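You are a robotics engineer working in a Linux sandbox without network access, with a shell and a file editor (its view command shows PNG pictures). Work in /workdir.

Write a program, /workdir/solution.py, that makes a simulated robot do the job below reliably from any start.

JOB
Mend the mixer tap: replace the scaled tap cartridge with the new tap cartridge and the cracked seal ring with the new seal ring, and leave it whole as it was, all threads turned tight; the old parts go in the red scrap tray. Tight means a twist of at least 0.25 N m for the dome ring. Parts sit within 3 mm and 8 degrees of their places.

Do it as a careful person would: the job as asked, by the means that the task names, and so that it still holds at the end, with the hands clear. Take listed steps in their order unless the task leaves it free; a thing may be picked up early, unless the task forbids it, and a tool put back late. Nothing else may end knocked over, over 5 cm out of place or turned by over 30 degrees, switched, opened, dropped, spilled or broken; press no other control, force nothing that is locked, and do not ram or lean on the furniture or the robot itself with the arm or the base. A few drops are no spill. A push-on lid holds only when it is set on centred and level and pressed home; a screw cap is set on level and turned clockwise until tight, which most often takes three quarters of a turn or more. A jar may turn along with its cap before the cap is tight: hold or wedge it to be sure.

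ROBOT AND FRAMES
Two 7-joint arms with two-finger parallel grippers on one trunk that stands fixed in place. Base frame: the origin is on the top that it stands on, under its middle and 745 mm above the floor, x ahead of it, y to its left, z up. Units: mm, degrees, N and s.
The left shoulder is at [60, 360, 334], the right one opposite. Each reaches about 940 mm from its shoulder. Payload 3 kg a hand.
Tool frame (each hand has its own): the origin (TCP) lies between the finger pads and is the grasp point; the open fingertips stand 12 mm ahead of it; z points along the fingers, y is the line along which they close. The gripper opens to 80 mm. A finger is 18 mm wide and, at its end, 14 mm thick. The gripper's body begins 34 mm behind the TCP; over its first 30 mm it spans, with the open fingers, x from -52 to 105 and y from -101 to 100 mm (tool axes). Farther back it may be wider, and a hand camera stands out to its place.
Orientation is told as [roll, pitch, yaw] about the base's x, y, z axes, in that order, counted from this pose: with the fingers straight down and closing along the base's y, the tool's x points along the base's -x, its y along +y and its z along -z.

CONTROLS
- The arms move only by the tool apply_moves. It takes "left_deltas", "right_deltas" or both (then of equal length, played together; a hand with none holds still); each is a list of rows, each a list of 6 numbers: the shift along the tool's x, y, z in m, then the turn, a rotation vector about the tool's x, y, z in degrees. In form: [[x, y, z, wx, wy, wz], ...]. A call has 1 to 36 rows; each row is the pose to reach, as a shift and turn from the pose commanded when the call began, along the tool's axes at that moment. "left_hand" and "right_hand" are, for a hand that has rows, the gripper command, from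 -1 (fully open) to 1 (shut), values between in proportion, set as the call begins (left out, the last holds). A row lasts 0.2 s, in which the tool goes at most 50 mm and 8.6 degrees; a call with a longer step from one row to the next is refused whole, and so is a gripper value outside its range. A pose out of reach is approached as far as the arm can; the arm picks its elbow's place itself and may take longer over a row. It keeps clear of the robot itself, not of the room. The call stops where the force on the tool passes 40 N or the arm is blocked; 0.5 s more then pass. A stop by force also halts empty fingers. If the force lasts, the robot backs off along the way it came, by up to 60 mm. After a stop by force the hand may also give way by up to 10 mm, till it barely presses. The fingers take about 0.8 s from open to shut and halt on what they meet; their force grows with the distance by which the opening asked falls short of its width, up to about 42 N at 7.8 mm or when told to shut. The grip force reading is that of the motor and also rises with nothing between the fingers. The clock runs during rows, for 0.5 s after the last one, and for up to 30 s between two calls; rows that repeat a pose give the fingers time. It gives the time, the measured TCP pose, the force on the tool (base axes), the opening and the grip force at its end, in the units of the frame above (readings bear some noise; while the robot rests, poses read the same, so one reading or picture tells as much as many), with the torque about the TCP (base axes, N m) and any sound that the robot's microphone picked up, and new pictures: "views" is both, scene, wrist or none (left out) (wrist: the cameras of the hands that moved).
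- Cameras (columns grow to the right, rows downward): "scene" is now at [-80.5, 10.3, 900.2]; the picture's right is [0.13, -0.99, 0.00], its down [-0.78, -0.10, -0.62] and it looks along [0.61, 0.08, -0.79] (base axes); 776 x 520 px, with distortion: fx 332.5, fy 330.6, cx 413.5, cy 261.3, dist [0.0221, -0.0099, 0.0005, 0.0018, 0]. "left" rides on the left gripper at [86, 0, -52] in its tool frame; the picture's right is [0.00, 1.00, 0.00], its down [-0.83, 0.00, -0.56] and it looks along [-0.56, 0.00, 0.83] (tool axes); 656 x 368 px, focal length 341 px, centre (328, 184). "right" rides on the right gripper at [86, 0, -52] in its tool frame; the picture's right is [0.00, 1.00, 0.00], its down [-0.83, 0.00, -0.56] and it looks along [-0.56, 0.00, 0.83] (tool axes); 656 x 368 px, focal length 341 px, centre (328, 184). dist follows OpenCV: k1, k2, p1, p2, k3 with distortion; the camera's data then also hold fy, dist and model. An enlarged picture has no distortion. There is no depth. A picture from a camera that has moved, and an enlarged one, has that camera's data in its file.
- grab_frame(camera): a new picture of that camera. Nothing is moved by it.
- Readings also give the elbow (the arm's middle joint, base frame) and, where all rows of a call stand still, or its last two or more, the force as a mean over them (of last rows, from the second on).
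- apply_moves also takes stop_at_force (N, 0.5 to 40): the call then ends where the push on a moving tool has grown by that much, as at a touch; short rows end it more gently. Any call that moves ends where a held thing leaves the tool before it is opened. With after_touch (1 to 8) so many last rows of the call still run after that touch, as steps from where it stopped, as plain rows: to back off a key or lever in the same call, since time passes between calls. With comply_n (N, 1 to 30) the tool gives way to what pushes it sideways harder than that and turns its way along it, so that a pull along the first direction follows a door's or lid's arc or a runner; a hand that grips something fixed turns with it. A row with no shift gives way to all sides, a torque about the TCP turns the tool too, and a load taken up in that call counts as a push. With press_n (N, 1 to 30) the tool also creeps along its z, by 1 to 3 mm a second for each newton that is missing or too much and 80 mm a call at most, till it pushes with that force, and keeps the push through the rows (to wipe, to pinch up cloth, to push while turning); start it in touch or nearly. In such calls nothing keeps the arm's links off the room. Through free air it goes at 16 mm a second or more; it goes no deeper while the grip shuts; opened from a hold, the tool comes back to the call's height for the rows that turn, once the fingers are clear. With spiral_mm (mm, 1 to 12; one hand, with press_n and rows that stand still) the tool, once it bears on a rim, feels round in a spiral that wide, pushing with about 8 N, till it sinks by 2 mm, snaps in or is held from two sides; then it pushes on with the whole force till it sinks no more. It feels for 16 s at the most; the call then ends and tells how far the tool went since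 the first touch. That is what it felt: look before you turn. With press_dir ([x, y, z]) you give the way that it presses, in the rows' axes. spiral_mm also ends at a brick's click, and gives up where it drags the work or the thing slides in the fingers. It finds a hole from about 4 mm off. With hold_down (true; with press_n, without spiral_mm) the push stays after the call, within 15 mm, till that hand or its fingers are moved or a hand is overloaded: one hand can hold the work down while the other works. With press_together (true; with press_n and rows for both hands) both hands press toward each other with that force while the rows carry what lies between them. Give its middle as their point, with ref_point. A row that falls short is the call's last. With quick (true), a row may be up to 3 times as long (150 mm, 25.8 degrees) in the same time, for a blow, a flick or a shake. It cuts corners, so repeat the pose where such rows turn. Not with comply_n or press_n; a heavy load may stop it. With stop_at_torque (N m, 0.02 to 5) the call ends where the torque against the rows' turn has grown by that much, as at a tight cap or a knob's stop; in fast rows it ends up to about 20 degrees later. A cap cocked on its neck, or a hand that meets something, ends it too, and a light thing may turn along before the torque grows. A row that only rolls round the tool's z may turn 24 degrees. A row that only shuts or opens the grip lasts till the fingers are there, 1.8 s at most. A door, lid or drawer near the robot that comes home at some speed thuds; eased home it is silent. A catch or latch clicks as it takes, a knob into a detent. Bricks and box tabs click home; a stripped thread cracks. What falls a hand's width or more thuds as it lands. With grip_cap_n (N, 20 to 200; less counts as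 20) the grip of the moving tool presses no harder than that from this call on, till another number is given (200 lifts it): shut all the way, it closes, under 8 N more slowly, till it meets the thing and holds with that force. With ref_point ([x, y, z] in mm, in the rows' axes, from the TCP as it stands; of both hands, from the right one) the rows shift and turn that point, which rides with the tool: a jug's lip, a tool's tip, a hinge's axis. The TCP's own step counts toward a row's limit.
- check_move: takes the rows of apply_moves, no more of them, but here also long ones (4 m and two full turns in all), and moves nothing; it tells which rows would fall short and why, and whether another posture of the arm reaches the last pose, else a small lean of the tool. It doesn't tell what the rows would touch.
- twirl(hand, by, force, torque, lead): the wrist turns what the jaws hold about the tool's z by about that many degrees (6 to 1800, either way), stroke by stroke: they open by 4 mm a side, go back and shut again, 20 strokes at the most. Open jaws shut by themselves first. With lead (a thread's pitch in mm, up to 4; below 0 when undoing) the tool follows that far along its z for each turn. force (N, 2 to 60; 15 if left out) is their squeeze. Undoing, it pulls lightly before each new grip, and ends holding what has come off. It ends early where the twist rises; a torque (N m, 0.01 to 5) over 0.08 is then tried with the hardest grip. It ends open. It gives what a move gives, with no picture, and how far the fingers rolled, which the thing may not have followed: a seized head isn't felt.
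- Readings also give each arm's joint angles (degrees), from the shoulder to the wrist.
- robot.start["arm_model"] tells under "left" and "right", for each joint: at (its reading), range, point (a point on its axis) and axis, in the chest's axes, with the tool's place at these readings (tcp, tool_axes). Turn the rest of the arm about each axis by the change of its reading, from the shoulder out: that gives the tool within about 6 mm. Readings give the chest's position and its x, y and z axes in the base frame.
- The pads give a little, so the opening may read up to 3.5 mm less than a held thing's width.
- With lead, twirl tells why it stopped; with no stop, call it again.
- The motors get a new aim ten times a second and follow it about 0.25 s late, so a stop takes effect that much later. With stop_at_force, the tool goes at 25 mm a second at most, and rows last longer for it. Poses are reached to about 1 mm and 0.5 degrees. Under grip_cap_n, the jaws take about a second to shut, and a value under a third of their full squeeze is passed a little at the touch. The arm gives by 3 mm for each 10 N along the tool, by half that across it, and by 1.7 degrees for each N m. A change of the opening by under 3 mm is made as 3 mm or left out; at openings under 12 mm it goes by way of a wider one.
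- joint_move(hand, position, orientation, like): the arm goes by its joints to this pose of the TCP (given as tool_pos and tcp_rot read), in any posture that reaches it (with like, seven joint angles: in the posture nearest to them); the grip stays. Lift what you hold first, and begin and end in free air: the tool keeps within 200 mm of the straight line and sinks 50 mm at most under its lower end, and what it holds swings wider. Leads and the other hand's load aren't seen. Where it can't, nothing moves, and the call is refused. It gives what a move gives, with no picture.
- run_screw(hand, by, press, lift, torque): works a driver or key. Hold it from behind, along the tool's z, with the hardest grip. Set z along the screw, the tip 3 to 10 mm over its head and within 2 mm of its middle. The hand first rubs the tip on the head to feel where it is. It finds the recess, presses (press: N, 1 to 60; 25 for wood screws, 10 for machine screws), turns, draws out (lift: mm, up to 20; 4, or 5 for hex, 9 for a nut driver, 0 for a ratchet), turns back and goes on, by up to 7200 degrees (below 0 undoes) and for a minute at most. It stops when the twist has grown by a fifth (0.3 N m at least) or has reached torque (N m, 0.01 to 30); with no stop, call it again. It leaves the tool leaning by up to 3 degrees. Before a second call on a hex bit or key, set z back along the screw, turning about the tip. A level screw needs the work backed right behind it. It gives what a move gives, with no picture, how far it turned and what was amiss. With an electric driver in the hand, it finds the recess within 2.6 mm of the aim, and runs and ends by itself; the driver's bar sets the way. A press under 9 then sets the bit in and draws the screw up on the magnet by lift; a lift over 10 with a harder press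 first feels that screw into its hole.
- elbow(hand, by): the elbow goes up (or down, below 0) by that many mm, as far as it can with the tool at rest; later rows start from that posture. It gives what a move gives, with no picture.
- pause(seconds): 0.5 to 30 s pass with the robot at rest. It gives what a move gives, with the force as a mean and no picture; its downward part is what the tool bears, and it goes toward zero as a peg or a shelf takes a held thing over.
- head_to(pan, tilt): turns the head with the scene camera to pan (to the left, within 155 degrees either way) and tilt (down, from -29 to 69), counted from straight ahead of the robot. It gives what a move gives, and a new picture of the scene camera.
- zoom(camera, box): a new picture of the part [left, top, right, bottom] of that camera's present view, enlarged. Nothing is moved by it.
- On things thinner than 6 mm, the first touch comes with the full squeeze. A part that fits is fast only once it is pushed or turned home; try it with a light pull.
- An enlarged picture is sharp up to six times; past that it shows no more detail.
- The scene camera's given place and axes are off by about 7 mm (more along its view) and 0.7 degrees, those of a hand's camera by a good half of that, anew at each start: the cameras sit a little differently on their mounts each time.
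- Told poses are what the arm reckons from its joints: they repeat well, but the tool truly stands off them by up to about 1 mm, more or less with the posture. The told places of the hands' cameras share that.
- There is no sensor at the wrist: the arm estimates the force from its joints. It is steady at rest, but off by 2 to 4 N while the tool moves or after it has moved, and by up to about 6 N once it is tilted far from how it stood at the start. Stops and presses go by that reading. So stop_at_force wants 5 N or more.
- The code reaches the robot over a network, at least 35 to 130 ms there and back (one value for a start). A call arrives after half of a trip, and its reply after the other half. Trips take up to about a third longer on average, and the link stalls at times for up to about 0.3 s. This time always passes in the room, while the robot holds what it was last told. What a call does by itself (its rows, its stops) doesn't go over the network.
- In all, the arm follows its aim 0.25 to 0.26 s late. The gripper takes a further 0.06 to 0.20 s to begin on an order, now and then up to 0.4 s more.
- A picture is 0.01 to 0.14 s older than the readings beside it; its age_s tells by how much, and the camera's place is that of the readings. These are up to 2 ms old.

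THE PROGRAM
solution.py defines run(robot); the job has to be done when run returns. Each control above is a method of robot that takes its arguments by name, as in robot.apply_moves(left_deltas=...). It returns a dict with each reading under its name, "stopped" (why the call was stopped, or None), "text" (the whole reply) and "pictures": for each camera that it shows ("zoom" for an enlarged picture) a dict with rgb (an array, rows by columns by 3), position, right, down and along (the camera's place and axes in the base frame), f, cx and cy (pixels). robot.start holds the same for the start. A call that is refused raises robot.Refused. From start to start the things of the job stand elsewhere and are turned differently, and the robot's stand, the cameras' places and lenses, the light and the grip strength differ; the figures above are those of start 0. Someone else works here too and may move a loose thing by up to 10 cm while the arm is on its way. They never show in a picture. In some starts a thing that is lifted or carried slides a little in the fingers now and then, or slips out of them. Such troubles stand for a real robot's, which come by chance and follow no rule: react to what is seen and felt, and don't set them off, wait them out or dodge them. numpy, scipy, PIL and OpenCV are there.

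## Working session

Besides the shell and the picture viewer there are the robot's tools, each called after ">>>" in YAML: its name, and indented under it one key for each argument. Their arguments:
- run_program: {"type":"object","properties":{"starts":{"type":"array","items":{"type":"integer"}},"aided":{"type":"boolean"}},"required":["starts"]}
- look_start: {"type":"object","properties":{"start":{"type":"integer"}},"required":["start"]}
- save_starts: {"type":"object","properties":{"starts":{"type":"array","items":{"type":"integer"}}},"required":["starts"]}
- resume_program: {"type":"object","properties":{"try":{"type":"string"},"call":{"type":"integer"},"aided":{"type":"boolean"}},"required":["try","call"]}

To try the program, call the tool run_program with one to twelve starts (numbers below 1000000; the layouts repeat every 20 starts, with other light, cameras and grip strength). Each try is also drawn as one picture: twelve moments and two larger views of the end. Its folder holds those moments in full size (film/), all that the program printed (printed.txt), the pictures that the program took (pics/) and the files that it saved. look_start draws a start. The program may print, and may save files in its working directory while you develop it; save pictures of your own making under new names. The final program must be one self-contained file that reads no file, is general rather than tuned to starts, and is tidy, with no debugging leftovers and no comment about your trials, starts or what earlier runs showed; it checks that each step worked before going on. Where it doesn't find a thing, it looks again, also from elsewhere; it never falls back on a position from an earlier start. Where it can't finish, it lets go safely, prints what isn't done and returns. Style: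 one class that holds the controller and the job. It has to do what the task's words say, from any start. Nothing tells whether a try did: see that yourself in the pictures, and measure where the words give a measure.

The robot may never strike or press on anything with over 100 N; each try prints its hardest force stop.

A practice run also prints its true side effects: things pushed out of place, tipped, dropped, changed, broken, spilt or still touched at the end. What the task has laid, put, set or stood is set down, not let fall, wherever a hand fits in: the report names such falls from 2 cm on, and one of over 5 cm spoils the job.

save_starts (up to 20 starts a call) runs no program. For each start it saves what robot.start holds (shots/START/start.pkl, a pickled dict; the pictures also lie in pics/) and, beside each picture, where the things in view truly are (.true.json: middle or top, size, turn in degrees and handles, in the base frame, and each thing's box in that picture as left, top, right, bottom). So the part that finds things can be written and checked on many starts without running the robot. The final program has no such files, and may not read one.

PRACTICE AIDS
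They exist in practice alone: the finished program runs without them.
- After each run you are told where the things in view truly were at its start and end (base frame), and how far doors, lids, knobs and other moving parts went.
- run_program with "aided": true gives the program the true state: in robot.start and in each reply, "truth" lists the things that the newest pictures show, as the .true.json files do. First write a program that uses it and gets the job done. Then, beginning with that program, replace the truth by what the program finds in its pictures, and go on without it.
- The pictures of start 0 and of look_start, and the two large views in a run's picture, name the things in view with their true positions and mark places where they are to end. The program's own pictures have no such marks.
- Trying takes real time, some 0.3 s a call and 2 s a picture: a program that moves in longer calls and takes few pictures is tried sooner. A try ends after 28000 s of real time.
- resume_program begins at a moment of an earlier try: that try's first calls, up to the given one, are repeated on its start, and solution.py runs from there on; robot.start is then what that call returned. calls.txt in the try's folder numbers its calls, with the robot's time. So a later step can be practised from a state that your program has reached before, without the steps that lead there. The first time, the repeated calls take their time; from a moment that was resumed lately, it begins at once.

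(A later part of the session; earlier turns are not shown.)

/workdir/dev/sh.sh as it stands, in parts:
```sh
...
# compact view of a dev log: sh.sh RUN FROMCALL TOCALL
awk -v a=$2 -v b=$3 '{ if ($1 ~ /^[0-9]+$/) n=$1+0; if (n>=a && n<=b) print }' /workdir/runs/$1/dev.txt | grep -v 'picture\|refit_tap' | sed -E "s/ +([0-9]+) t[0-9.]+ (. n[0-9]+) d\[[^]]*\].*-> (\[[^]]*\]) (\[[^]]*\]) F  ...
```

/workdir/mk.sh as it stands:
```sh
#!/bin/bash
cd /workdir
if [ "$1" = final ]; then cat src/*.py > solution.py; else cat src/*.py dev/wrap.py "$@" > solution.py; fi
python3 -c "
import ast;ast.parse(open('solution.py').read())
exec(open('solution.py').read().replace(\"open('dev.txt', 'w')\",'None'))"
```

```bash
cd /workdir; ./mk.sh; awk 'length>120' src/*.py
```

```text
(no output)
```

>>> run_program:
  starts: [84,85,86,87,88,89,90,91,92,93,94,95]
  aided: true

```text
start 84: the program ran to its end; ended at 666 s after 372 calls; force stops 0; side effects: none; picture: runs/080_start84/film.png
truly, at the start (base frame, mm): tap cartridge middle [484.0, 123.0, 46.0], turned 74.0 degrees; seal ring middle [541.0, 202.0, 23.0], turned 45.0 degrees; dome ring middle [431.0, 21.0, 98.0], turned 45.0 degrees; tap lever middle [454.0, -2.0, 131.0], turned 45.0 degrees; red scrap tray top [603.0, 90.0, 16.0], turned 45.0 degrees; scrap tray middle [603.0, 90.0, 25.0], turned 45.0 degrees; tap body middle [450.0, 2.0, 54.0], turned 45.0 degrees; mixer tap board middle [442.0, 11.0, 11.0], turned 45.0 degrees
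truly, at the end (base frame, mm): tap cartridge middle [432.0, 21.0, 98.0], turned 45.0 degrees; seal ring middle [431.0, 22.0, 99.0], turned 35.0 degrees; dome ring middle [431.0, 22.0, 98.0], turned -152.0 degrees; tap lever middle [454.0, -1.0, 131.0], turned 45.0 degrees; scaled tap cartridge middle [577.0, 61.0, 50.0], turned 45.0 degrees; cracked seal ring middle [631.0, 118.0, 19.0], turned 134.0 degrees; red scrap tray top [603.0, 90.0, 16.0], turned 45.0 degrees; blue pyjama top middle [350.0, 582.0, 39.0], its own corners (two of the hem, then the upper outer ends) [[538.0, 566.0, 2.0], [334.0, 769.0, 2.0], [316.0, 647.0, 47.0], [410.0, 546.0, 47.0]], the middle of its top edge [420.0, 654.0, 47.0], 43% lying open
Trouble in taking the lever off: the lever slipped out of the fingers
The tap is mended.

start 85: the program ran to its end; ended at 567 s after 355 calls; force stops 0; side effects: none; picture: runs/080_start85/film.png
truly, at the start (base frame, mm): tap cartridge middle [454.0, 109.0, 46.0], turned 180.0 degrees; seal ring middle [612.0, 202.0, 23.0], turned 45.0 degrees; dome ring middle [502.0, 21.0, 98.0], turned 45.0 degrees; tap lever middle [525.0, -2.0, 131.0], turned 45.0 degrees; red scrap tray top [674.0, 90.0, 16.0], turned 45.0 degrees; mixer tap leaflet middle [273.0, 152.0, 133.0], turned 43.0 degrees; tap body middle [521.0, 2.0, 54.0], turned 45.0 degrees; blue pyjama top middle [421.0, 582.0, 39.0], its own corners (two of the hem, then the upper outer ends) [[609.0, 566.0, 2.0], [404.0, 769.0, 2.0], [387.0, 647.0, 47.0], [481.0, 546.0, 47.0]], the middle of its top edge [491.0, 654.0, 47.0], 43% lying open; mixer tap board middle [513.0, 11.0, 11.0], turned 45.0 degrees; scrap tray middle [674.0, 90.0, 25.0], turned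 45.0 degrees
truly, at the end (base frame, mm): tap cartridge middle [502.0, 20.0, 98.0], turned 45.0 degrees; seal ring middle [501.0, 21.0, 99.0], turned 29.0 degrees; dome ring middle [501.0, 21.0, 98.0], turned 160.0 degrees; tap lever middle [524.0, -2.0, 131.0], turned 45.0 degrees; scaled tap cartridge middle [647.0, 61.0, 50.0], turned 45.0 degrees; cracked seal ring middle [700.0, 117.0, 19.0], turned 161.0 degrees; red scrap tray top [673.0, 90.0, 16.0], turned 45.0 degrees; blue pyjama top middle [421.0, 582.0, 39.0], its own corners (two of the hem, then the upper outer ends) [[609.0, 566.0, 2.0], [404.0, 769.0, 2.0], [387.0, 647.0, 47.0], [481.0, 546.0, 47.0]], the middle of its top edge [491.0, 654.0, 47.0], 43% lying open
Trouble in fitting the new seal ring: the new seal ring slipped out of the fingers
The tap is mended.

start 86: the program ran to its end; ended at 668 s after 392 calls; force stops 0; side effects: none; picture: runs/080_start86/film.png
truly, at the start (base frame, mm): tap cartridge middle [382.0, 113.0, 46.0], turned -174.0 degrees; seal ring middle [541.0, 202.0, 23.0], turned 45.0 degrees; dome ring middle [431.0, 21.0, 98.0], turned 45.0 degrees; tap lever middle [454.0, -2.0, 131.0], turned 45.0 degrees; red scrap tray top [603.0, 90.0, 16.0], turned 45.0 degrees; tap body middle [450.0, 2.0, 54.0], turned 45.0 degrees; mixer tap board middle [442.0, 11.0, 11.0], turned 45.0 degrees; scrap tray middle [603.0, 90.0, 25.0], turned 45.0 degrees; mixer tap leaflet middle [232.0, 204.0, 133.0], turned 39.0 degrees; blue pyjama top middle [350.0, 582.0, 39.0], its own corners (two of the hem, then the upper outer ends) [[538.0, 566.0, 2.0], [334.0, 769.0, 2.0], [316.0, 647.0, 47.0], [410.0, 546.0, 47.0]], the middle of its top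 edge [420.0, 654.0, 47.0], 43% lying open
truly, at the end (base frame, mm): tap cartridge middle [433.0, 21.0, 98.0], turned 45.0 degrees; seal ring middle [433.0, 22.0, 99.0], turned 27.0 degrees; dome ring middle [432.0, 22.0, 98.0], turned -130.0 degrees; tap lever middle [454.0, -1.0, 131.0], turned 44.0 degrees; scaled tap cartridge middle [577.0, 64.0, 50.0], turned 44.0 degrees; cracked seal ring middle [632.0, 118.0, 19.0], turned 135.0 degrees; red scrap tray top [604.0, 90.0, 16.0], turned 45.0 degrees; blue pyjama top middle [350.0, 582.0, 39.0], its own corners (two of the hem, then the upper outer ends) [[538.0, 566.0, 2.0], [334.0, 769.0, 2.0], [316.0, 647.0, 47.0], [410.0, 546.0, 47.0]], the middle of its top edge [420.0, 654.0, 47.0], 43% lying open
Trouble in taking the lever off: the lever slipped out of the fingers
The tap is mended.

start 87: the program ran to its end; ended at 656 s after 404 calls; force stops 0; side effects: none; picture: runs/080_start87/film.png
truly, at the start (base frame, mm): tap cartridge middle [590.0, 318.0, 18.0], turned -42.0 degrees; seal ring middle [541.0, 202.0, 23.0], turned 45.0 degrees; dome ring middle [431.0, 21.0, 98.0], turned 45.0 degrees; tap lever middle [454.0, -2.0, 131.0], turned 45.0 degrees; red scrap tray top [593.0, 69.0, 16.0], turned -134.0 degrees; tap body middle [450.0, 2.0, 54.0], turned 45.0 degrees; mixer tap board middle [442.0, 11.0, 11.0], turned 45.0 degrees; scrap tray middle [593.0, 69.0, 25.0], turned -134.0 degrees; mixer tap leaflet middle [240.0, 217.0, 133.0], turned 53.0 degrees
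truly, at the end (base frame, mm): tap cartridge middle [433.0, 20.0, 98.0], turned 45.0 degrees; seal ring middle [432.0, 21.0, 99.0], turned 18.0 degrees; dome ring middle [432.0, 21.0, 98.0], turned -58.0 degrees; tap lever middle [454.0, -2.0, 131.0], turned 44.0 degrees; scaled tap cartridge middle [567.0, 40.0, 50.0], turned 47.0 degrees; cracked seal ring middle [620.0, 97.0, 19.0], turned 136.0 degrees; red scrap tray top [593.0, 69.0, 16.0], turned -134.0 degrees; blue pyjama top middle [350.0, 582.0, 39.0], its own corners (two of the hem, then the upper outer ends) [[538.0, 566.0, 2.0], [334.0, 769.0, 2.0], [316.0, 647.0, 47.0], [410.0, 546.0, 47.0]], the middle of its top edge [420.0, 654.0, 47.0], 43% lying open
Trouble in fitting the dome ring: the dome ring doesn't sit right in the fingers
The tap is mended.

start 88: the program ran to its end; ended at 503 s after 318 calls; force stops 0; side effects: none; picture: runs/080_start88/film.png
truly, at the start (base frame, mm): tap cartridge middle [454.0, 134.0, 46.0], turned -77.0 degrees; seal ring middle [541.0, 202.0, 23.0], turned 45.0 degrees; dome ring middle [431.0, 21.0, 98.0], turned 45.0 degrees; tap lever middle [454.0, -2.0, 131.0], turned 45.0 degrees; red scrap tray top [580.0, 51.0, 16.0], turned 142.0 degrees; scrap tray middle [580.0, 51.0, 25.0], turned 142.0 degrees; tap body middle [450.0, 2.0, 54.0], turned 45.0 degrees; mixer tap board middle [442.0, 11.0, 11.0], turned 45.0 degrees
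truly, at the end (base frame, mm): tap cartridge middle [433.0, 21.0, 98.0], turned 45.0 degrees; seal ring middle [432.0, 22.0, 99.0], turned 72.0 degrees; dome ring middle [432.0, 22.0, 98.0], turned 169.0 degrees; tap lever middle [454.0, -2.0, 131.0], turned 44.0 degrees; scaled tap cartridge middle [551.0, 75.0, 50.0], turned 52.0 degrees; cracked seal ring middle [611.0, 28.0, 19.0], turned 36.0 degrees; red scrap tray top [580.0, 51.0, 16.0], turned 142.0 degrees; blue pyjama top middle [350.0, 582.0, 39.0], its own corners (two of the hem, then the upper outer ends) [[538.0, 566.0, 2.0], [334.0, 769.0, 2.0], [316.0, 647.0, 47.0], [410.0, 546.0, 47.0]], the middle of its top edge [420.0, 654.0, 47.0], 43% lying open
The tap is mended.

start 89: the program ran to its end; ended at 562 s after 360 calls; force stops 0; side effects: none; picture: runs/080_start89/film.png
truly, at the start (base frame, mm): tap cartridge middle [428.0, 219.0, 46.0], turned 116.0 degrees; seal ring middle [506.0, 237.0, 23.0], turned 45.0 degrees; dome ring middle [396.0, 57.0, 98.0], turned 45.0 degrees; tap lever middle [419.0, 34.0, 131.0], turned 45.0 degrees; red scrap tray top [568.0, 125.0, 16.0], turned 45.0 degrees; tap body middle [415.0, 38.0, 54.0], turned 45.0 degrees; scrap tray middle [568.0, 125.0, 25.0], turned 45.0 degrees; mixer tap board middle [407.0, 46.0, 11.0], turned 45.0 degrees; mixer tap leaflet middle [199.0, 217.0, 133.0], turned 44.0 degrees
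truly, at the end (base frame, mm): tap cartridge middle [397.0, 55.0, 98.0], turned 45.0 degrees; seal ring middle [396.0, 56.0, 99.0], turned -15.0 degrees; dome ring middle [396.0, 56.0, 98.0], turned 166.0 degrees; tap lever middle [419.0, 33.0, 131.0], turned 44.0 degrees; scaled tap cartridge middle [541.0, 95.0, 50.0], turned 46.0 degrees; cracked seal ring middle [595.0, 152.0, 19.0], turned 135.0 degrees; red scrap tray top [568.0, 125.0, 16.0], turned 45.0 degrees; blue pyjama top middle [315.0, 618.0, 39.0], its own corners (two of the hem, then the upper outer ends) [[503.0, 601.0, 2.0], [298.0, 804.0, 2.0], [281.0, 682.0, 47.0], [375.0, 582.0, 47.0]], the middle of its top edge [385.0, 689.0, 47.0], 43% lying open
Trouble in fitting the new seal ring: the new seal ring slipped out of the fingers
Trouble in fitting the new seal ring: the fingers met something at the new seal ring
The tap is mended.

start 90: the program ran to its end; ended at 527 s after 328 calls; force stops 0; side effects: none; picture: runs/080_start90/film.png
truly, at the start (base frame, mm): tap cartridge middle [529.0, 267.0, 46.0], turned -34.0 degrees; seal ring middle [541.0, 202.0, 23.0], turned 45.0 degrees; dome ring middle [431.0, 21.0, 98.0], turned 45.0 degrees; tap lever middle [454.0, -2.0, 131.0], turned 45.0 degrees; red scrap tray top [585.0, 115.0, 16.0], turned -125.0 degrees; tap body middle [450.0, 2.0, 54.0], turned 45.0 degrees; mixer tap leaflet middle [222.0, 208.0, 133.0], turned 38.0 degrees; mixer tap board middle [442.0, 11.0, 11.0], turned 45.0 degrees; blue pyjama top middle [350.0, 582.0, 39.0], its own corners (two of the hem, then the upper outer ends) [[538.0, 566.0, 2.0], [334.0, 769.0, 2.0], [316.0, 647.0, 47.0], [410.0, 546.0, 47.0]], the middle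 of its top edge [420.0, 654.0, 47.0], 43% lying open; scrap tray middle [585.0, 115.0, 25.0], turned -125.0 degrees
truly, at the end (base frame, mm): tap cartridge middle [431.0, 19.0, 98.0], turned 44.0 degrees; seal ring middle [430.0, 21.0, 99.0], turned 59.0 degrees; dome ring middle [431.0, 20.0, 98.0], turned 174.0 degrees; tap lever middle [454.0, -3.0, 131.0], turned 45.0 degrees; scaled tap cartridge middle [564.0, 80.0, 50.0], turned 40.0 degrees; cracked seal ring middle [607.0, 145.0, 19.0], turned 145.0 degrees; red scrap tray top [585.0, 114.0, 16.0], turned -125.0 degrees; blue pyjama top middle [350.0, 582.0, 39.0], its own corners (two of the hem, then the upper outer ends) [[538.0, 566.0, 2.0], [334.0, 769.0, 2.0], [316.0, 647.0, 47.0], [410.0, 546.0, 47.0]], the middle of its top edge [420.0, 654.0, 47.0], 43% lying open
The tap is mended.

start 91: the program ran to its end; ended at 600 s after 378 calls; force stops 0; side effects: none; picture: runs/080_start91/film.png
truly, at the start (base frame, mm): tap cartridge middle [638.0, 252.0, 16.0], turned 136.0 degrees; seal ring middle [541.0, 202.0, 23.0], turned 45.0 degrees; dome ring middle [431.0, 21.0, 98.0], turned 45.0 degrees; tap lever middle [454.0, -2.0, 131.0], turned 45.0 degrees; red scrap tray top [603.0, 90.0, 16.0], turned 45.0 degrees; mixer tap leaflet middle [227.0, 181.0, 133.0], turned 45.0 degrees; tap body middle [450.0, 2.0, 54.0], turned 45.0 degrees; scrap tray middle [603.0, 90.0, 25.0], turned 45.0 degrees; mixer tap board middle [442.0, 11.0, 11.0], turned 45.0 degrees
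truly, at the end (base frame, mm): tap cartridge middle [433.0, 20.0, 98.0], turned 44.0 degrees; seal ring middle [432.0, 21.0, 99.0], turned -1.0 degrees; dome ring middle [432.0, 21.0, 98.0], turned 151.0 degrees; tap lever middle [454.0, -2.0, 131.0], turned 44.0 degrees; scaled tap cartridge middle [577.0, 61.0, 50.0], turned 45.0 degrees; cracked seal ring middle [631.0, 117.0, 19.0], turned 136.0 degrees; red scrap tray top [604.0, 90.0, 16.0], turned 45.0 degrees; blue pyjama top middle [350.0, 582.0, 39.0], its own corners (two of the hem, then the upper outer ends) [[538.0, 566.0, 2.0], [334.0, 769.0, 2.0], [316.0, 647.0, 47.0], [410.0, 546.0, 47.0]], the middle of its top edge [420.0, 654.0, 47.0], 43% lying open
Trouble in fitting the new seal ring: the fingers missed the new seal ring
The tap is mended.

start 92: the program ran to its end; ended at 641 s after 386 calls; force stops 0; side effects: none; picture: runs/080_start92/film.png
truly, at the start (base frame, mm): tap cartridge middle [692.0, 278.0, 17.0], turned -45.0 degrees; seal ring middle [612.0, 202.0, 23.0], turned 45.0 degrees; dome ring middle [502.0, 21.0, 98.0], turned 45.0 degrees; tap lever middle [525.0, -2.0, 131.0], turned 45.0 degrees; red scrap tray top [674.0, 90.0, 16.0], turned 45.0 degrees; tap body middle [521.0, 2.0, 54.0], turned 45.0 degrees; mixer tap board middle [513.0, 11.0, 11.0], turned 45.0 degrees; scrap tray middle [674.0, 90.0, 25.0], turned 45.0 degrees
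truly, at the end (base frame, mm): tap cartridge middle [504.0, 21.0, 98.0], turned 45.0 degrees; seal ring middle [503.0, 22.0, 99.0], turned 1.0 degrees; dome ring middle [503.0, 22.0, 98.0], turned 170.0 degrees; tap lever middle [526.0, -1.0, 131.0], turned 46.0 degrees; scaled tap cartridge middle [648.0, 62.0, 50.0], turned 45.0 degrees; cracked seal ring middle [702.0, 119.0, 19.0], turned 149.0 degrees; red scrap tray top [674.0, 90.0, 16.0], turned 45.0 degrees; blue pyjama top middle [421.0, 582.0, 39.0], its own corners (two of the hem, then the upper outer ends) [[609.0, 566.0, 2.0], [404.0, 769.0, 2.0], [387.0, 647.0, 47.0], [481.0, 546.0, 47.0]], the middle of its top edge [491.0, 654.0, 47.0], 43% lying open
Trouble in fitting the new seal ring: the fingers met something at the new seal ring
The tap is mended.

start 93: the program ran to its end; ended at 505 s after 323 calls; force stops 1, the hardest at 40 N; side effects: none; picture: runs/080_start93/film.png
truly, at the start (base frame, mm): tap cartridge middle [422.0, 104.0, 46.0], turned -122.0 degrees; seal ring middle [506.0, 166.0, 23.0], turned 45.0 degrees; dome ring middle [396.0, -14.0, 98.0], turned 45.0 degrees; tap lever middle [419.0, -37.0, 131.0], turned 45.0 degrees; red scrap tray top [557.0, 55.0, 16.0], turned -154.0 degrees; tap body middle [415.0, -33.0, 54.0], turned 45.0 degrees; mixer tap board middle [407.0, -25.0, 11.0], turned 45.0 degrees; mixer tap leaflet middle [217.0, 170.0, 133.0], turned 45.0 degrees; scrap tray middle [557.0, 55.0, 25.0], turned -154.0 degrees
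truly, at the end (base frame, mm): tap cartridge middle [398.0, -15.0, 98.0], turned 45.0 degrees; seal ring middle [397.0, -14.0, 99.0], turned 61.0 degrees; dome ring middle [396.0, -14.0, 98.0], turned -176.0 degrees; tap lever middle [419.0, -38.0, 131.0], turned 44.0 degrees; scaled tap cartridge middle [524.0, 37.0, 50.0], turned 41.0 degrees; cracked seal ring middle [592.0, 72.0, 19.0], turned 101.0 degrees; red scrap tray top [558.0, 55.0, 16.0], turned -154.0 degrees; blue pyjama top middle [315.0, 547.0, 39.0], its own corners (two of the hem, then the upper outer ends) [[503.0, 531.0, 2.0], [298.0, 734.0, 2.0], [281.0, 611.0, 47.0], [375.0, 511.0, 47.0]], the middle of its top edge [385.0, 619.0, 47.0], 43% lying open
The tap is mended.

start 94: the program ran to its end; ended at 577 s after 347 calls; force stops 0; side effects: none; picture: runs/080_start94/film.png
truly, at the start (base frame, mm): tap cartridge middle [472.0, 255.0, 46.0], turned 122.0 degrees; seal ring middle [541.0, 272.0, 23.0], turned 45.0 degrees; dome ring middle [431.0, 92.0, 98.0], turned 45.0 degrees; tap lever middle [454.0, 69.0, 131.0], turned 45.0 degrees; red scrap tray top [603.0, 161.0, 16.0], turned 45.0 degrees; tap body middle [450.0, 73.0, 54.0], turned 45.0 degrees; blue pyjama top middle [350.0, 653.0, 39.0], its own corners (two of the hem, then the upper outer ends) [[538.0, 637.0, 2.0], [334.0, 840.0, 2.0], [316.0, 718.0, 47.0], [410.0, 617.0, 47.0]], the middle of its top edge [420.0, 725.0, 47.0], 43% lying open; mixer tap leaflet middle [259.0, 243.0, 133.0], turned 44.0 degrees; mixer tap board middle [442.0, 81.0, 11.0], turned 45.0 degrees; scrap tray middle [603.0, 161.0, 25.0], turned 45.0 degrees
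truly, at the end (base frame, mm): tap cartridge middle [433.0, 92.0, 98.0], turned 46.0 degrees; seal ring middle [433.0, 94.0, 99.0], turned -31.0 degrees; dome ring middle [432.0, 93.0, 98.0], turned -178.0 degrees; tap lever middle [455.0, 70.0, 131.0], turned 45.0 degrees; scaled tap cartridge middle [578.0, 134.0, 50.0], turned 46.0 degrees; cracked seal ring middle [631.0, 189.0, 19.0], turned 135.0 degrees; red scrap tray top [604.0, 161.0, 16.0], turned 45.0 degrees; blue pyjama top middle [350.0, 653.0, 39.0], its own corners (two of the hem, then the upper outer ends) [[538.0, 637.0, 2.0], [334.0, 840.0, 2.0], [316.0, 718.0, 47.0], [410.0, 617.0, 47.0]], the middle of its top edge [420.0, 725.0, 47.0], 43% lying open
The tap is mended.

start 95: the program ran to its end; ended at 579 s after 339 calls; force stops 0; side effects: none; picture: runs/080_start95/film.png
truly, at the start (base frame, mm): tap cartridge middle [594.0, 139.0, 46.0], turned -47.0 degrees; seal ring middle [612.0, 202.0, 23.0], turned 45.0 degrees; dome ring middle [502.0, 21.0, 98.0], turned 45.0 degrees; tap lever middle [525.0, -2.0, 131.0], turned 45.0 degrees; red scrap tray top [674.0, 90.0, 16.0], turned 45.0 degrees; tap body middle [521.0, 2.0, 54.0], turned 45.0 degrees; mixer tap board middle [513.0, 11.0, 11.0], turned 45.0 degrees; scrap tray middle [674.0, 90.0, 25.0], turned 45.0 degrees; mixer tap leaflet middle [276.0, 165.0, 133.0], turned 37.0 degrees
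truly, at the end (base frame, mm): tap cartridge middle [503.0, 21.0, 98.0], turned 45.0 degrees; seal ring middle [502.0, 22.0, 99.0], turned 31.0 degrees; dome ring middle [502.0, 22.0, 98.0], turned 170.0 degrees; tap lever middle [525.0, -1.0, 131.0], turned 46.0 degrees; scaled tap cartridge middle [649.0, 61.0, 50.0], turned 46.0 degrees; cracked seal ring middle [702.0, 120.0, 19.0], turned 150.0 degrees; red scrap tray top [674.0, 90.0, 16.0], turned 45.0 degrees; blue pyjama top middle [421.0, 582.0, 39.0], its own corners (two of the hem, then the upper outer ends) [[609.0, 566.0, 2.0], [404.0, 769.0, 2.0], [387.0, 647.0, 47.0], [481.0, 546.0, 47.0]], the middle of its top edge [491.0, 654.0, 47.0], 43% lying open
The tap is mended.
```

```bash
cd /workdir; for s in 89 91 92; do echo == $s; grep -B12 -m1 '!! pick_up' runs/080_start$s/dev.txt | grep -v 'picture\|refit_tap' | sed -E "s/ +([0-9]+) t[0-9.]+ (. n[0-9]+) d\[[^]]*\].*-> (\[[^]]*\]) (\[[^]]*\]) F (\[[^]]*\]) (T [-0-9.]+) (w [0-9.]+) g [-0-9.]+ (J \[[^]]*\]) E [0-9]+/\1 \2 \3 \4 F\5 \7/" | cut -c1-170 | tail -9; grep -v '^    ' runs/080_start$s/dev.txt | grep -A12 -m1 '!! pick_up' | grep 'spot.*seal\|choose' | head -2 | cut -c1-170; done;  grep -v '^    ' runs/080_start87/dev.txt | grep -B5 -A6 -m1 "doesn't sit right" | grep -v 'refit_tap\|!! \(refit\|fit_\)' | cut -c1-200
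```

```text
== 89
224 r n15 [423.2, 198.8, 100.9] [0.0, 0.1, 162.0] F[0.0, 0.6, -2.2] w 79.5   
  spot [0.1s] new seal ring: p [423.3, 198.2, 12.5] yaw -0.5 tilt 0.0 | err [-0.7, 0.2, 0.5] true yaw 15.0 tilt 0 like [0.77, 0.81] tint 0.11
# pick_up new seal ring (call 225 t358.7)
  choose [0.1s] ([423.3, 198.2, 24.2, 134.5, 0.0, 0.0], (150, 50))
226 r n1 [423.2, 198.8, 100.8] [0.0, 0.1, 161.8] F[-0.1, 0.6, -2.2] w 49.6   
227 r n7 [423.4, 198.6, 48.4] [0.0, 0.0, 134.7] F[0.0, 1.5, -1.9] w 49.6   
  confirm [0.0s] new seal ring p [424.0, 198.2, 12.5] yaw -0.5 tilt 0.0 | err [-2.0, 0.2, 0.5] true yaw 15.0 tilt 0 like 0.40
229 r n5 [423.4, 198.5, 31.2] [-0.2, 0.0, 134.7] F[0.8, 1.5, -1.1] w 49.6  STOP stopped in row 5 (right hand): the force on the tool changed by as much as was asked; the 
  !! pick_up: the fingers met something at the new seal ring
  spot [0.4s] new seal ring: p [446.3, 196.1, 12.3] yaw 0.0 tilt 0.0 | err [-0.7, 0.1, 0.3] true yaw 15.0 tilt 0 like [0.77, 0.79] tint 0.11
  choose [0.1s] ([446.3, 196.1, 24.0, 165.0, 0.0, 0.0], (150, 50))
== 91
  spot [0.1s] new seal ring: p [542.4, 200.7, 22.3] yaw 0.0 tilt 0.0 | err [1.4, -1.3, 2.3] true yaw 45.0 tilt 0 like [0.37, 0.58] tint 0.11
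# pick_up new seal ring (call 224 t360.6)
  choose [0.0s] ([532.4, 190.7, 36.8, 135.0, 0.0, 0.0], (0, 14))
225 r n1 [543.1, 201.3, 99.4] [0.0, 0.0, 64.0] F[0.1, -0.3, 0.1] w 14.7   
226 r n15 [533.0, 190.1, 58.7] [-0.1, 0.1, 135.1] F[0.4, 0.3, -0.7] w 14.7   
  confirm [0.0s] new seal ring p [542.5, 200.3, 22.3] yaw 0.0 tilt 0.0 | err [1.5, -1.7, 2.3] true yaw 45.0 tilt 0 like 0.43
228 r n5 [532.5, 190.4, 37.1] [-0.1, 0.1, 135.1] F[-2.3, -0.6, 1.5] w 14.6   
229 r n1 [532.6, 190.5, 37.9] [-0.1, 0.1, 135.1] F[-0.5, -0.5, 3.7] w 0.0   
  !! pick_up: the fingers missed the new seal ring
  spot [0.1s] new seal ring: p [542.2, 201.3, 20.5] yaw 0.0 tilt 0.0 | err [0.2, 0.3, 0.5] true yaw 44.0 tilt 0 like [0.69, 0.75] tint 0.14
  choose [0.1s] ([538.5, 187.7, 35.0, 165.0, 0.0, 0.0], (0, 14))
== 92
230 r n12 [612.5, 201.7, 99.8] [-0.1, 0.1, 60.4] F[-0.6, 0.4, -0.4] w 80.0   
  spot [0.6s] new seal ring: p [611.7, 203.8, 19.9] yaw 0.0 tilt 0.0 | err [-0.3, 1.8, -0.1] true yaw 45.0 tilt 0 like [0.76, 0.21] tint 0.14
# pick_up new seal ring (call 231 t400.8)
  choose [0.0s] ([601.8, 193.8, 34.4, 135.0, 0.0, 0.0], (0, 14))
232 r n1 [612.4, 201.8, 99.7] [-0.1, 0.1, 60.6] F[-0.6, 0.3, -0.2] w 14.8   
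233 r n15 [602.6, 193.9, 55.4] [-0.3, 0.0, 135.0] F[-0.7, 0.8, -0.1] w 14.8   
  confirm [0.0s] new seal ring p [611.9, 203.7, 19.9] yaw 0.0 tilt 0.0 | err [-0.1, 1.7, -0.1] true yaw 45.0 tilt 0 like 0.40
235 r n5 [602.3, 193.8, 37.7] [-0.6, -0.1, 135.0] F[-1.6, -2.2, 7.7] w 14.4   
  !! pick_up: the fingers met something at the new seal ring
  spot [0.1s] new seal ring: p [612.9, 202.9, 20.8] yaw 0.0 tilt 0.0 | err [0.9, 0.9, 0.8] true yaw 46.0 tilt 0 like [0.27, 0.77] tint 0.14
  choose [0.1s] ([609.2, 189.3, 35.3, 165.0, 0.0, 0.0], (0, 14))
# pick_up dome ring (call 272 t441.1)
  choose [0.0s] ([459.3, 162.4, 26.7, 134.3, 0.0, 0.0], (0, 62))
  confirm [0.0s] dome ring p [459.3, 162.1, 12.2] yaw -75.7 tilt 0.0 | err [0.3, 0.1, 0.2] true yaw 165.0 tilt 0 like 0.60
# insert (call 280 t457.0)
  check_grip [0.2s] dome ring: False diff [0.0, 0.0, 0.0] rot [0.0, 0.0, 0.0] like 0.17 p [431.5, 21.3, 140.0] yaw 0.6 tilt 0.1 | err [1.5, 1.3, 0.0] true yaw -119.0 tilt 0
  !! insert: the dome ring doesn't sit right in the fingers
# free_hand (call 282 t458.2)
# put_down (call 283 t461.3)
  choose [0.0s] ([459.5, 163.3, 27.0, 210.0, 0.0, 0.0], None)
  check_grip [0.2s] dome ring: True diff [-1.5, 0.1, -0.1] rot [0.5, -0.2, -0.0] like 0.56 p [458.7, 162.7, 90.2] yaw 0.0 tilt 0.4 | err [-0.3, 0.6, 0.2] true yaw -120.0 tilt 0
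```

```bash
cd /workdir; for r in 079_start82 080_start84 080_start86; do echo == $r; grep -B7 -m1 '!! .*lever slipped' runs/$r/dev.txt | grep -v 'picture\|refit_tap' | sed -E "s/ +([0-9]+) t[0-9.]+ (. n[0-9]+) d\[[^]]*\].*-> (\[[^]]*\]) (\[[^]]*\]) F (\[[^]]*\]) (T [-0-9.]+) (w [0-9.]+) g [-0-9.]+ (J \[[^]]*\]) E [0-9]+/\1 \2 \3 F\5 \7/" | cut -c1-150 | tail -6;  grep -v '^    ' runs/$r/dev.txt | grep -A12 -m1 '!! .*lever slipped' | grep 'spot.*lever: p' | head -1 | cut -c1-170; done
```

```text
== 079_start82
28 r n8 [430.6, 21.0, 143.6] F[-0.5, 0.6, -0.9] w 44.2 HEARD pop  
29 r n2 [431.6, 21.2, 145.8] F[-0.2, 0.5, -0.7] w 44.2   
# put_down (call 29 t60.7)
  choose [0.0s] ([331.7, -92.8, 27.0, 105.0, 0.0, 0.0], None)
30 r n13 [331.6, -93.2, 156.8] F[-0.5, 0.9, 1.5] w 7.3 HEARD thud STOP stopped in row 11 (right hand): the held thing left the tool; the commanded pos
  !! put_down: the lever slipped out of the fingers
  spot [9.2s] lever: p [330.1, -20.5, 11.8] yaw -155.1 tilt 0.0 | err [-1.7, -1.0, -0.2] true yaw -156.0 tilt 0 like [0.59, 0.63]
== 080_start84
28 r n8 [430.8, 21.5, 142.8] F[0.9, 0.5, -1.1] w 44.2 HEARD pop  
29 r n2 [431.6, 21.4, 145.6] F[-2.0, 0.1, -0.5] w 44.2   
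# put_down (call 29 t59.1)
  choose [0.0s] ([331.9, -91.8, 27.0, 105.0, 0.0, 0.0], None)
30 r n13 [365.5, -54.2, 160.3] F[-1.2, -0.4, 1.2] w 0.0  STOP stopped in row 7 (right hand): the held thing left the tool; the commanded pose is now t
  !! put_down: the lever slipped out of the fingers
  spot [14.3s] lever: p [273.3, 52.7, 29.2] yaw 127.4 tilt 160.3 | err [-1.2, 0.6, -1.1] true yaw 131.0 tilt 159 like [0.61, 0.7]
== 080_start86
28 r n8 [431.9, 21.5, 144.3] F[-4.6, -0.4, -2.6] w 44.0 HEARD pop  
29 r n1 [433.0, 21.9, 146.7] F[0.1, -0.3, -2.0] w 44.0   
# put_down (call 29 t73.6)
  choose [0.0s] ([332.6, -90.7, 27.0, 105.0, 0.0, 0.0], None)
30 r n13 [332.9, -90.6, 159.7] F[-1.6, 0.7, 0.0] w 0.0 HEARD thud STOP stopped in row 10 (right hand): the held thing left the tool; the commanded pos
  !! put_down: the lever slipped out of the fingers
  spot [10.5s] lever: p [390.6, -75.0, 35.9] yaw -128.2 tilt 175.0 | err [1.3, 0.2, -1.2] true yaw -128.0 tilt 176 like [0.56, 0.69]
```

```bash
cd /workdir && ls && cat mk.sh && wc -l src/*.py && grep -n "check_grip" src/d_job.py
```

```text
dev
m_scene.png
mk.sh
pics
runs
shots
solution.py
src
start0
v.png
v2.png
#!/bin/bash
cd /workdir
if [ "$1" = final ]; then cat src/*.py > solution.py; else cat src/*.py dev/wrap.py "$@" > solution.py; fi
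python3 -c "
import ast;ast.parse(open('solution.py').read())
exec(open('solution.py').read().replace(\"open('dev.txt', 'w')\",'None'))"
  152 src/a_geometry.py
  194 src/b_vision.py
  218 src/c_shapes.py
  938 src/d_job.py
 1502 total
523:    def check_grip(self):
584:            self.check_grip()
626:        self.check_grip()
662:            self.require(self.check_grip(), f"the {self.held.name} doesn't sit right in the fingers")
824:            upright = self.check_grip() and abs(self.in_hand[1, 2]) < 0.12
```

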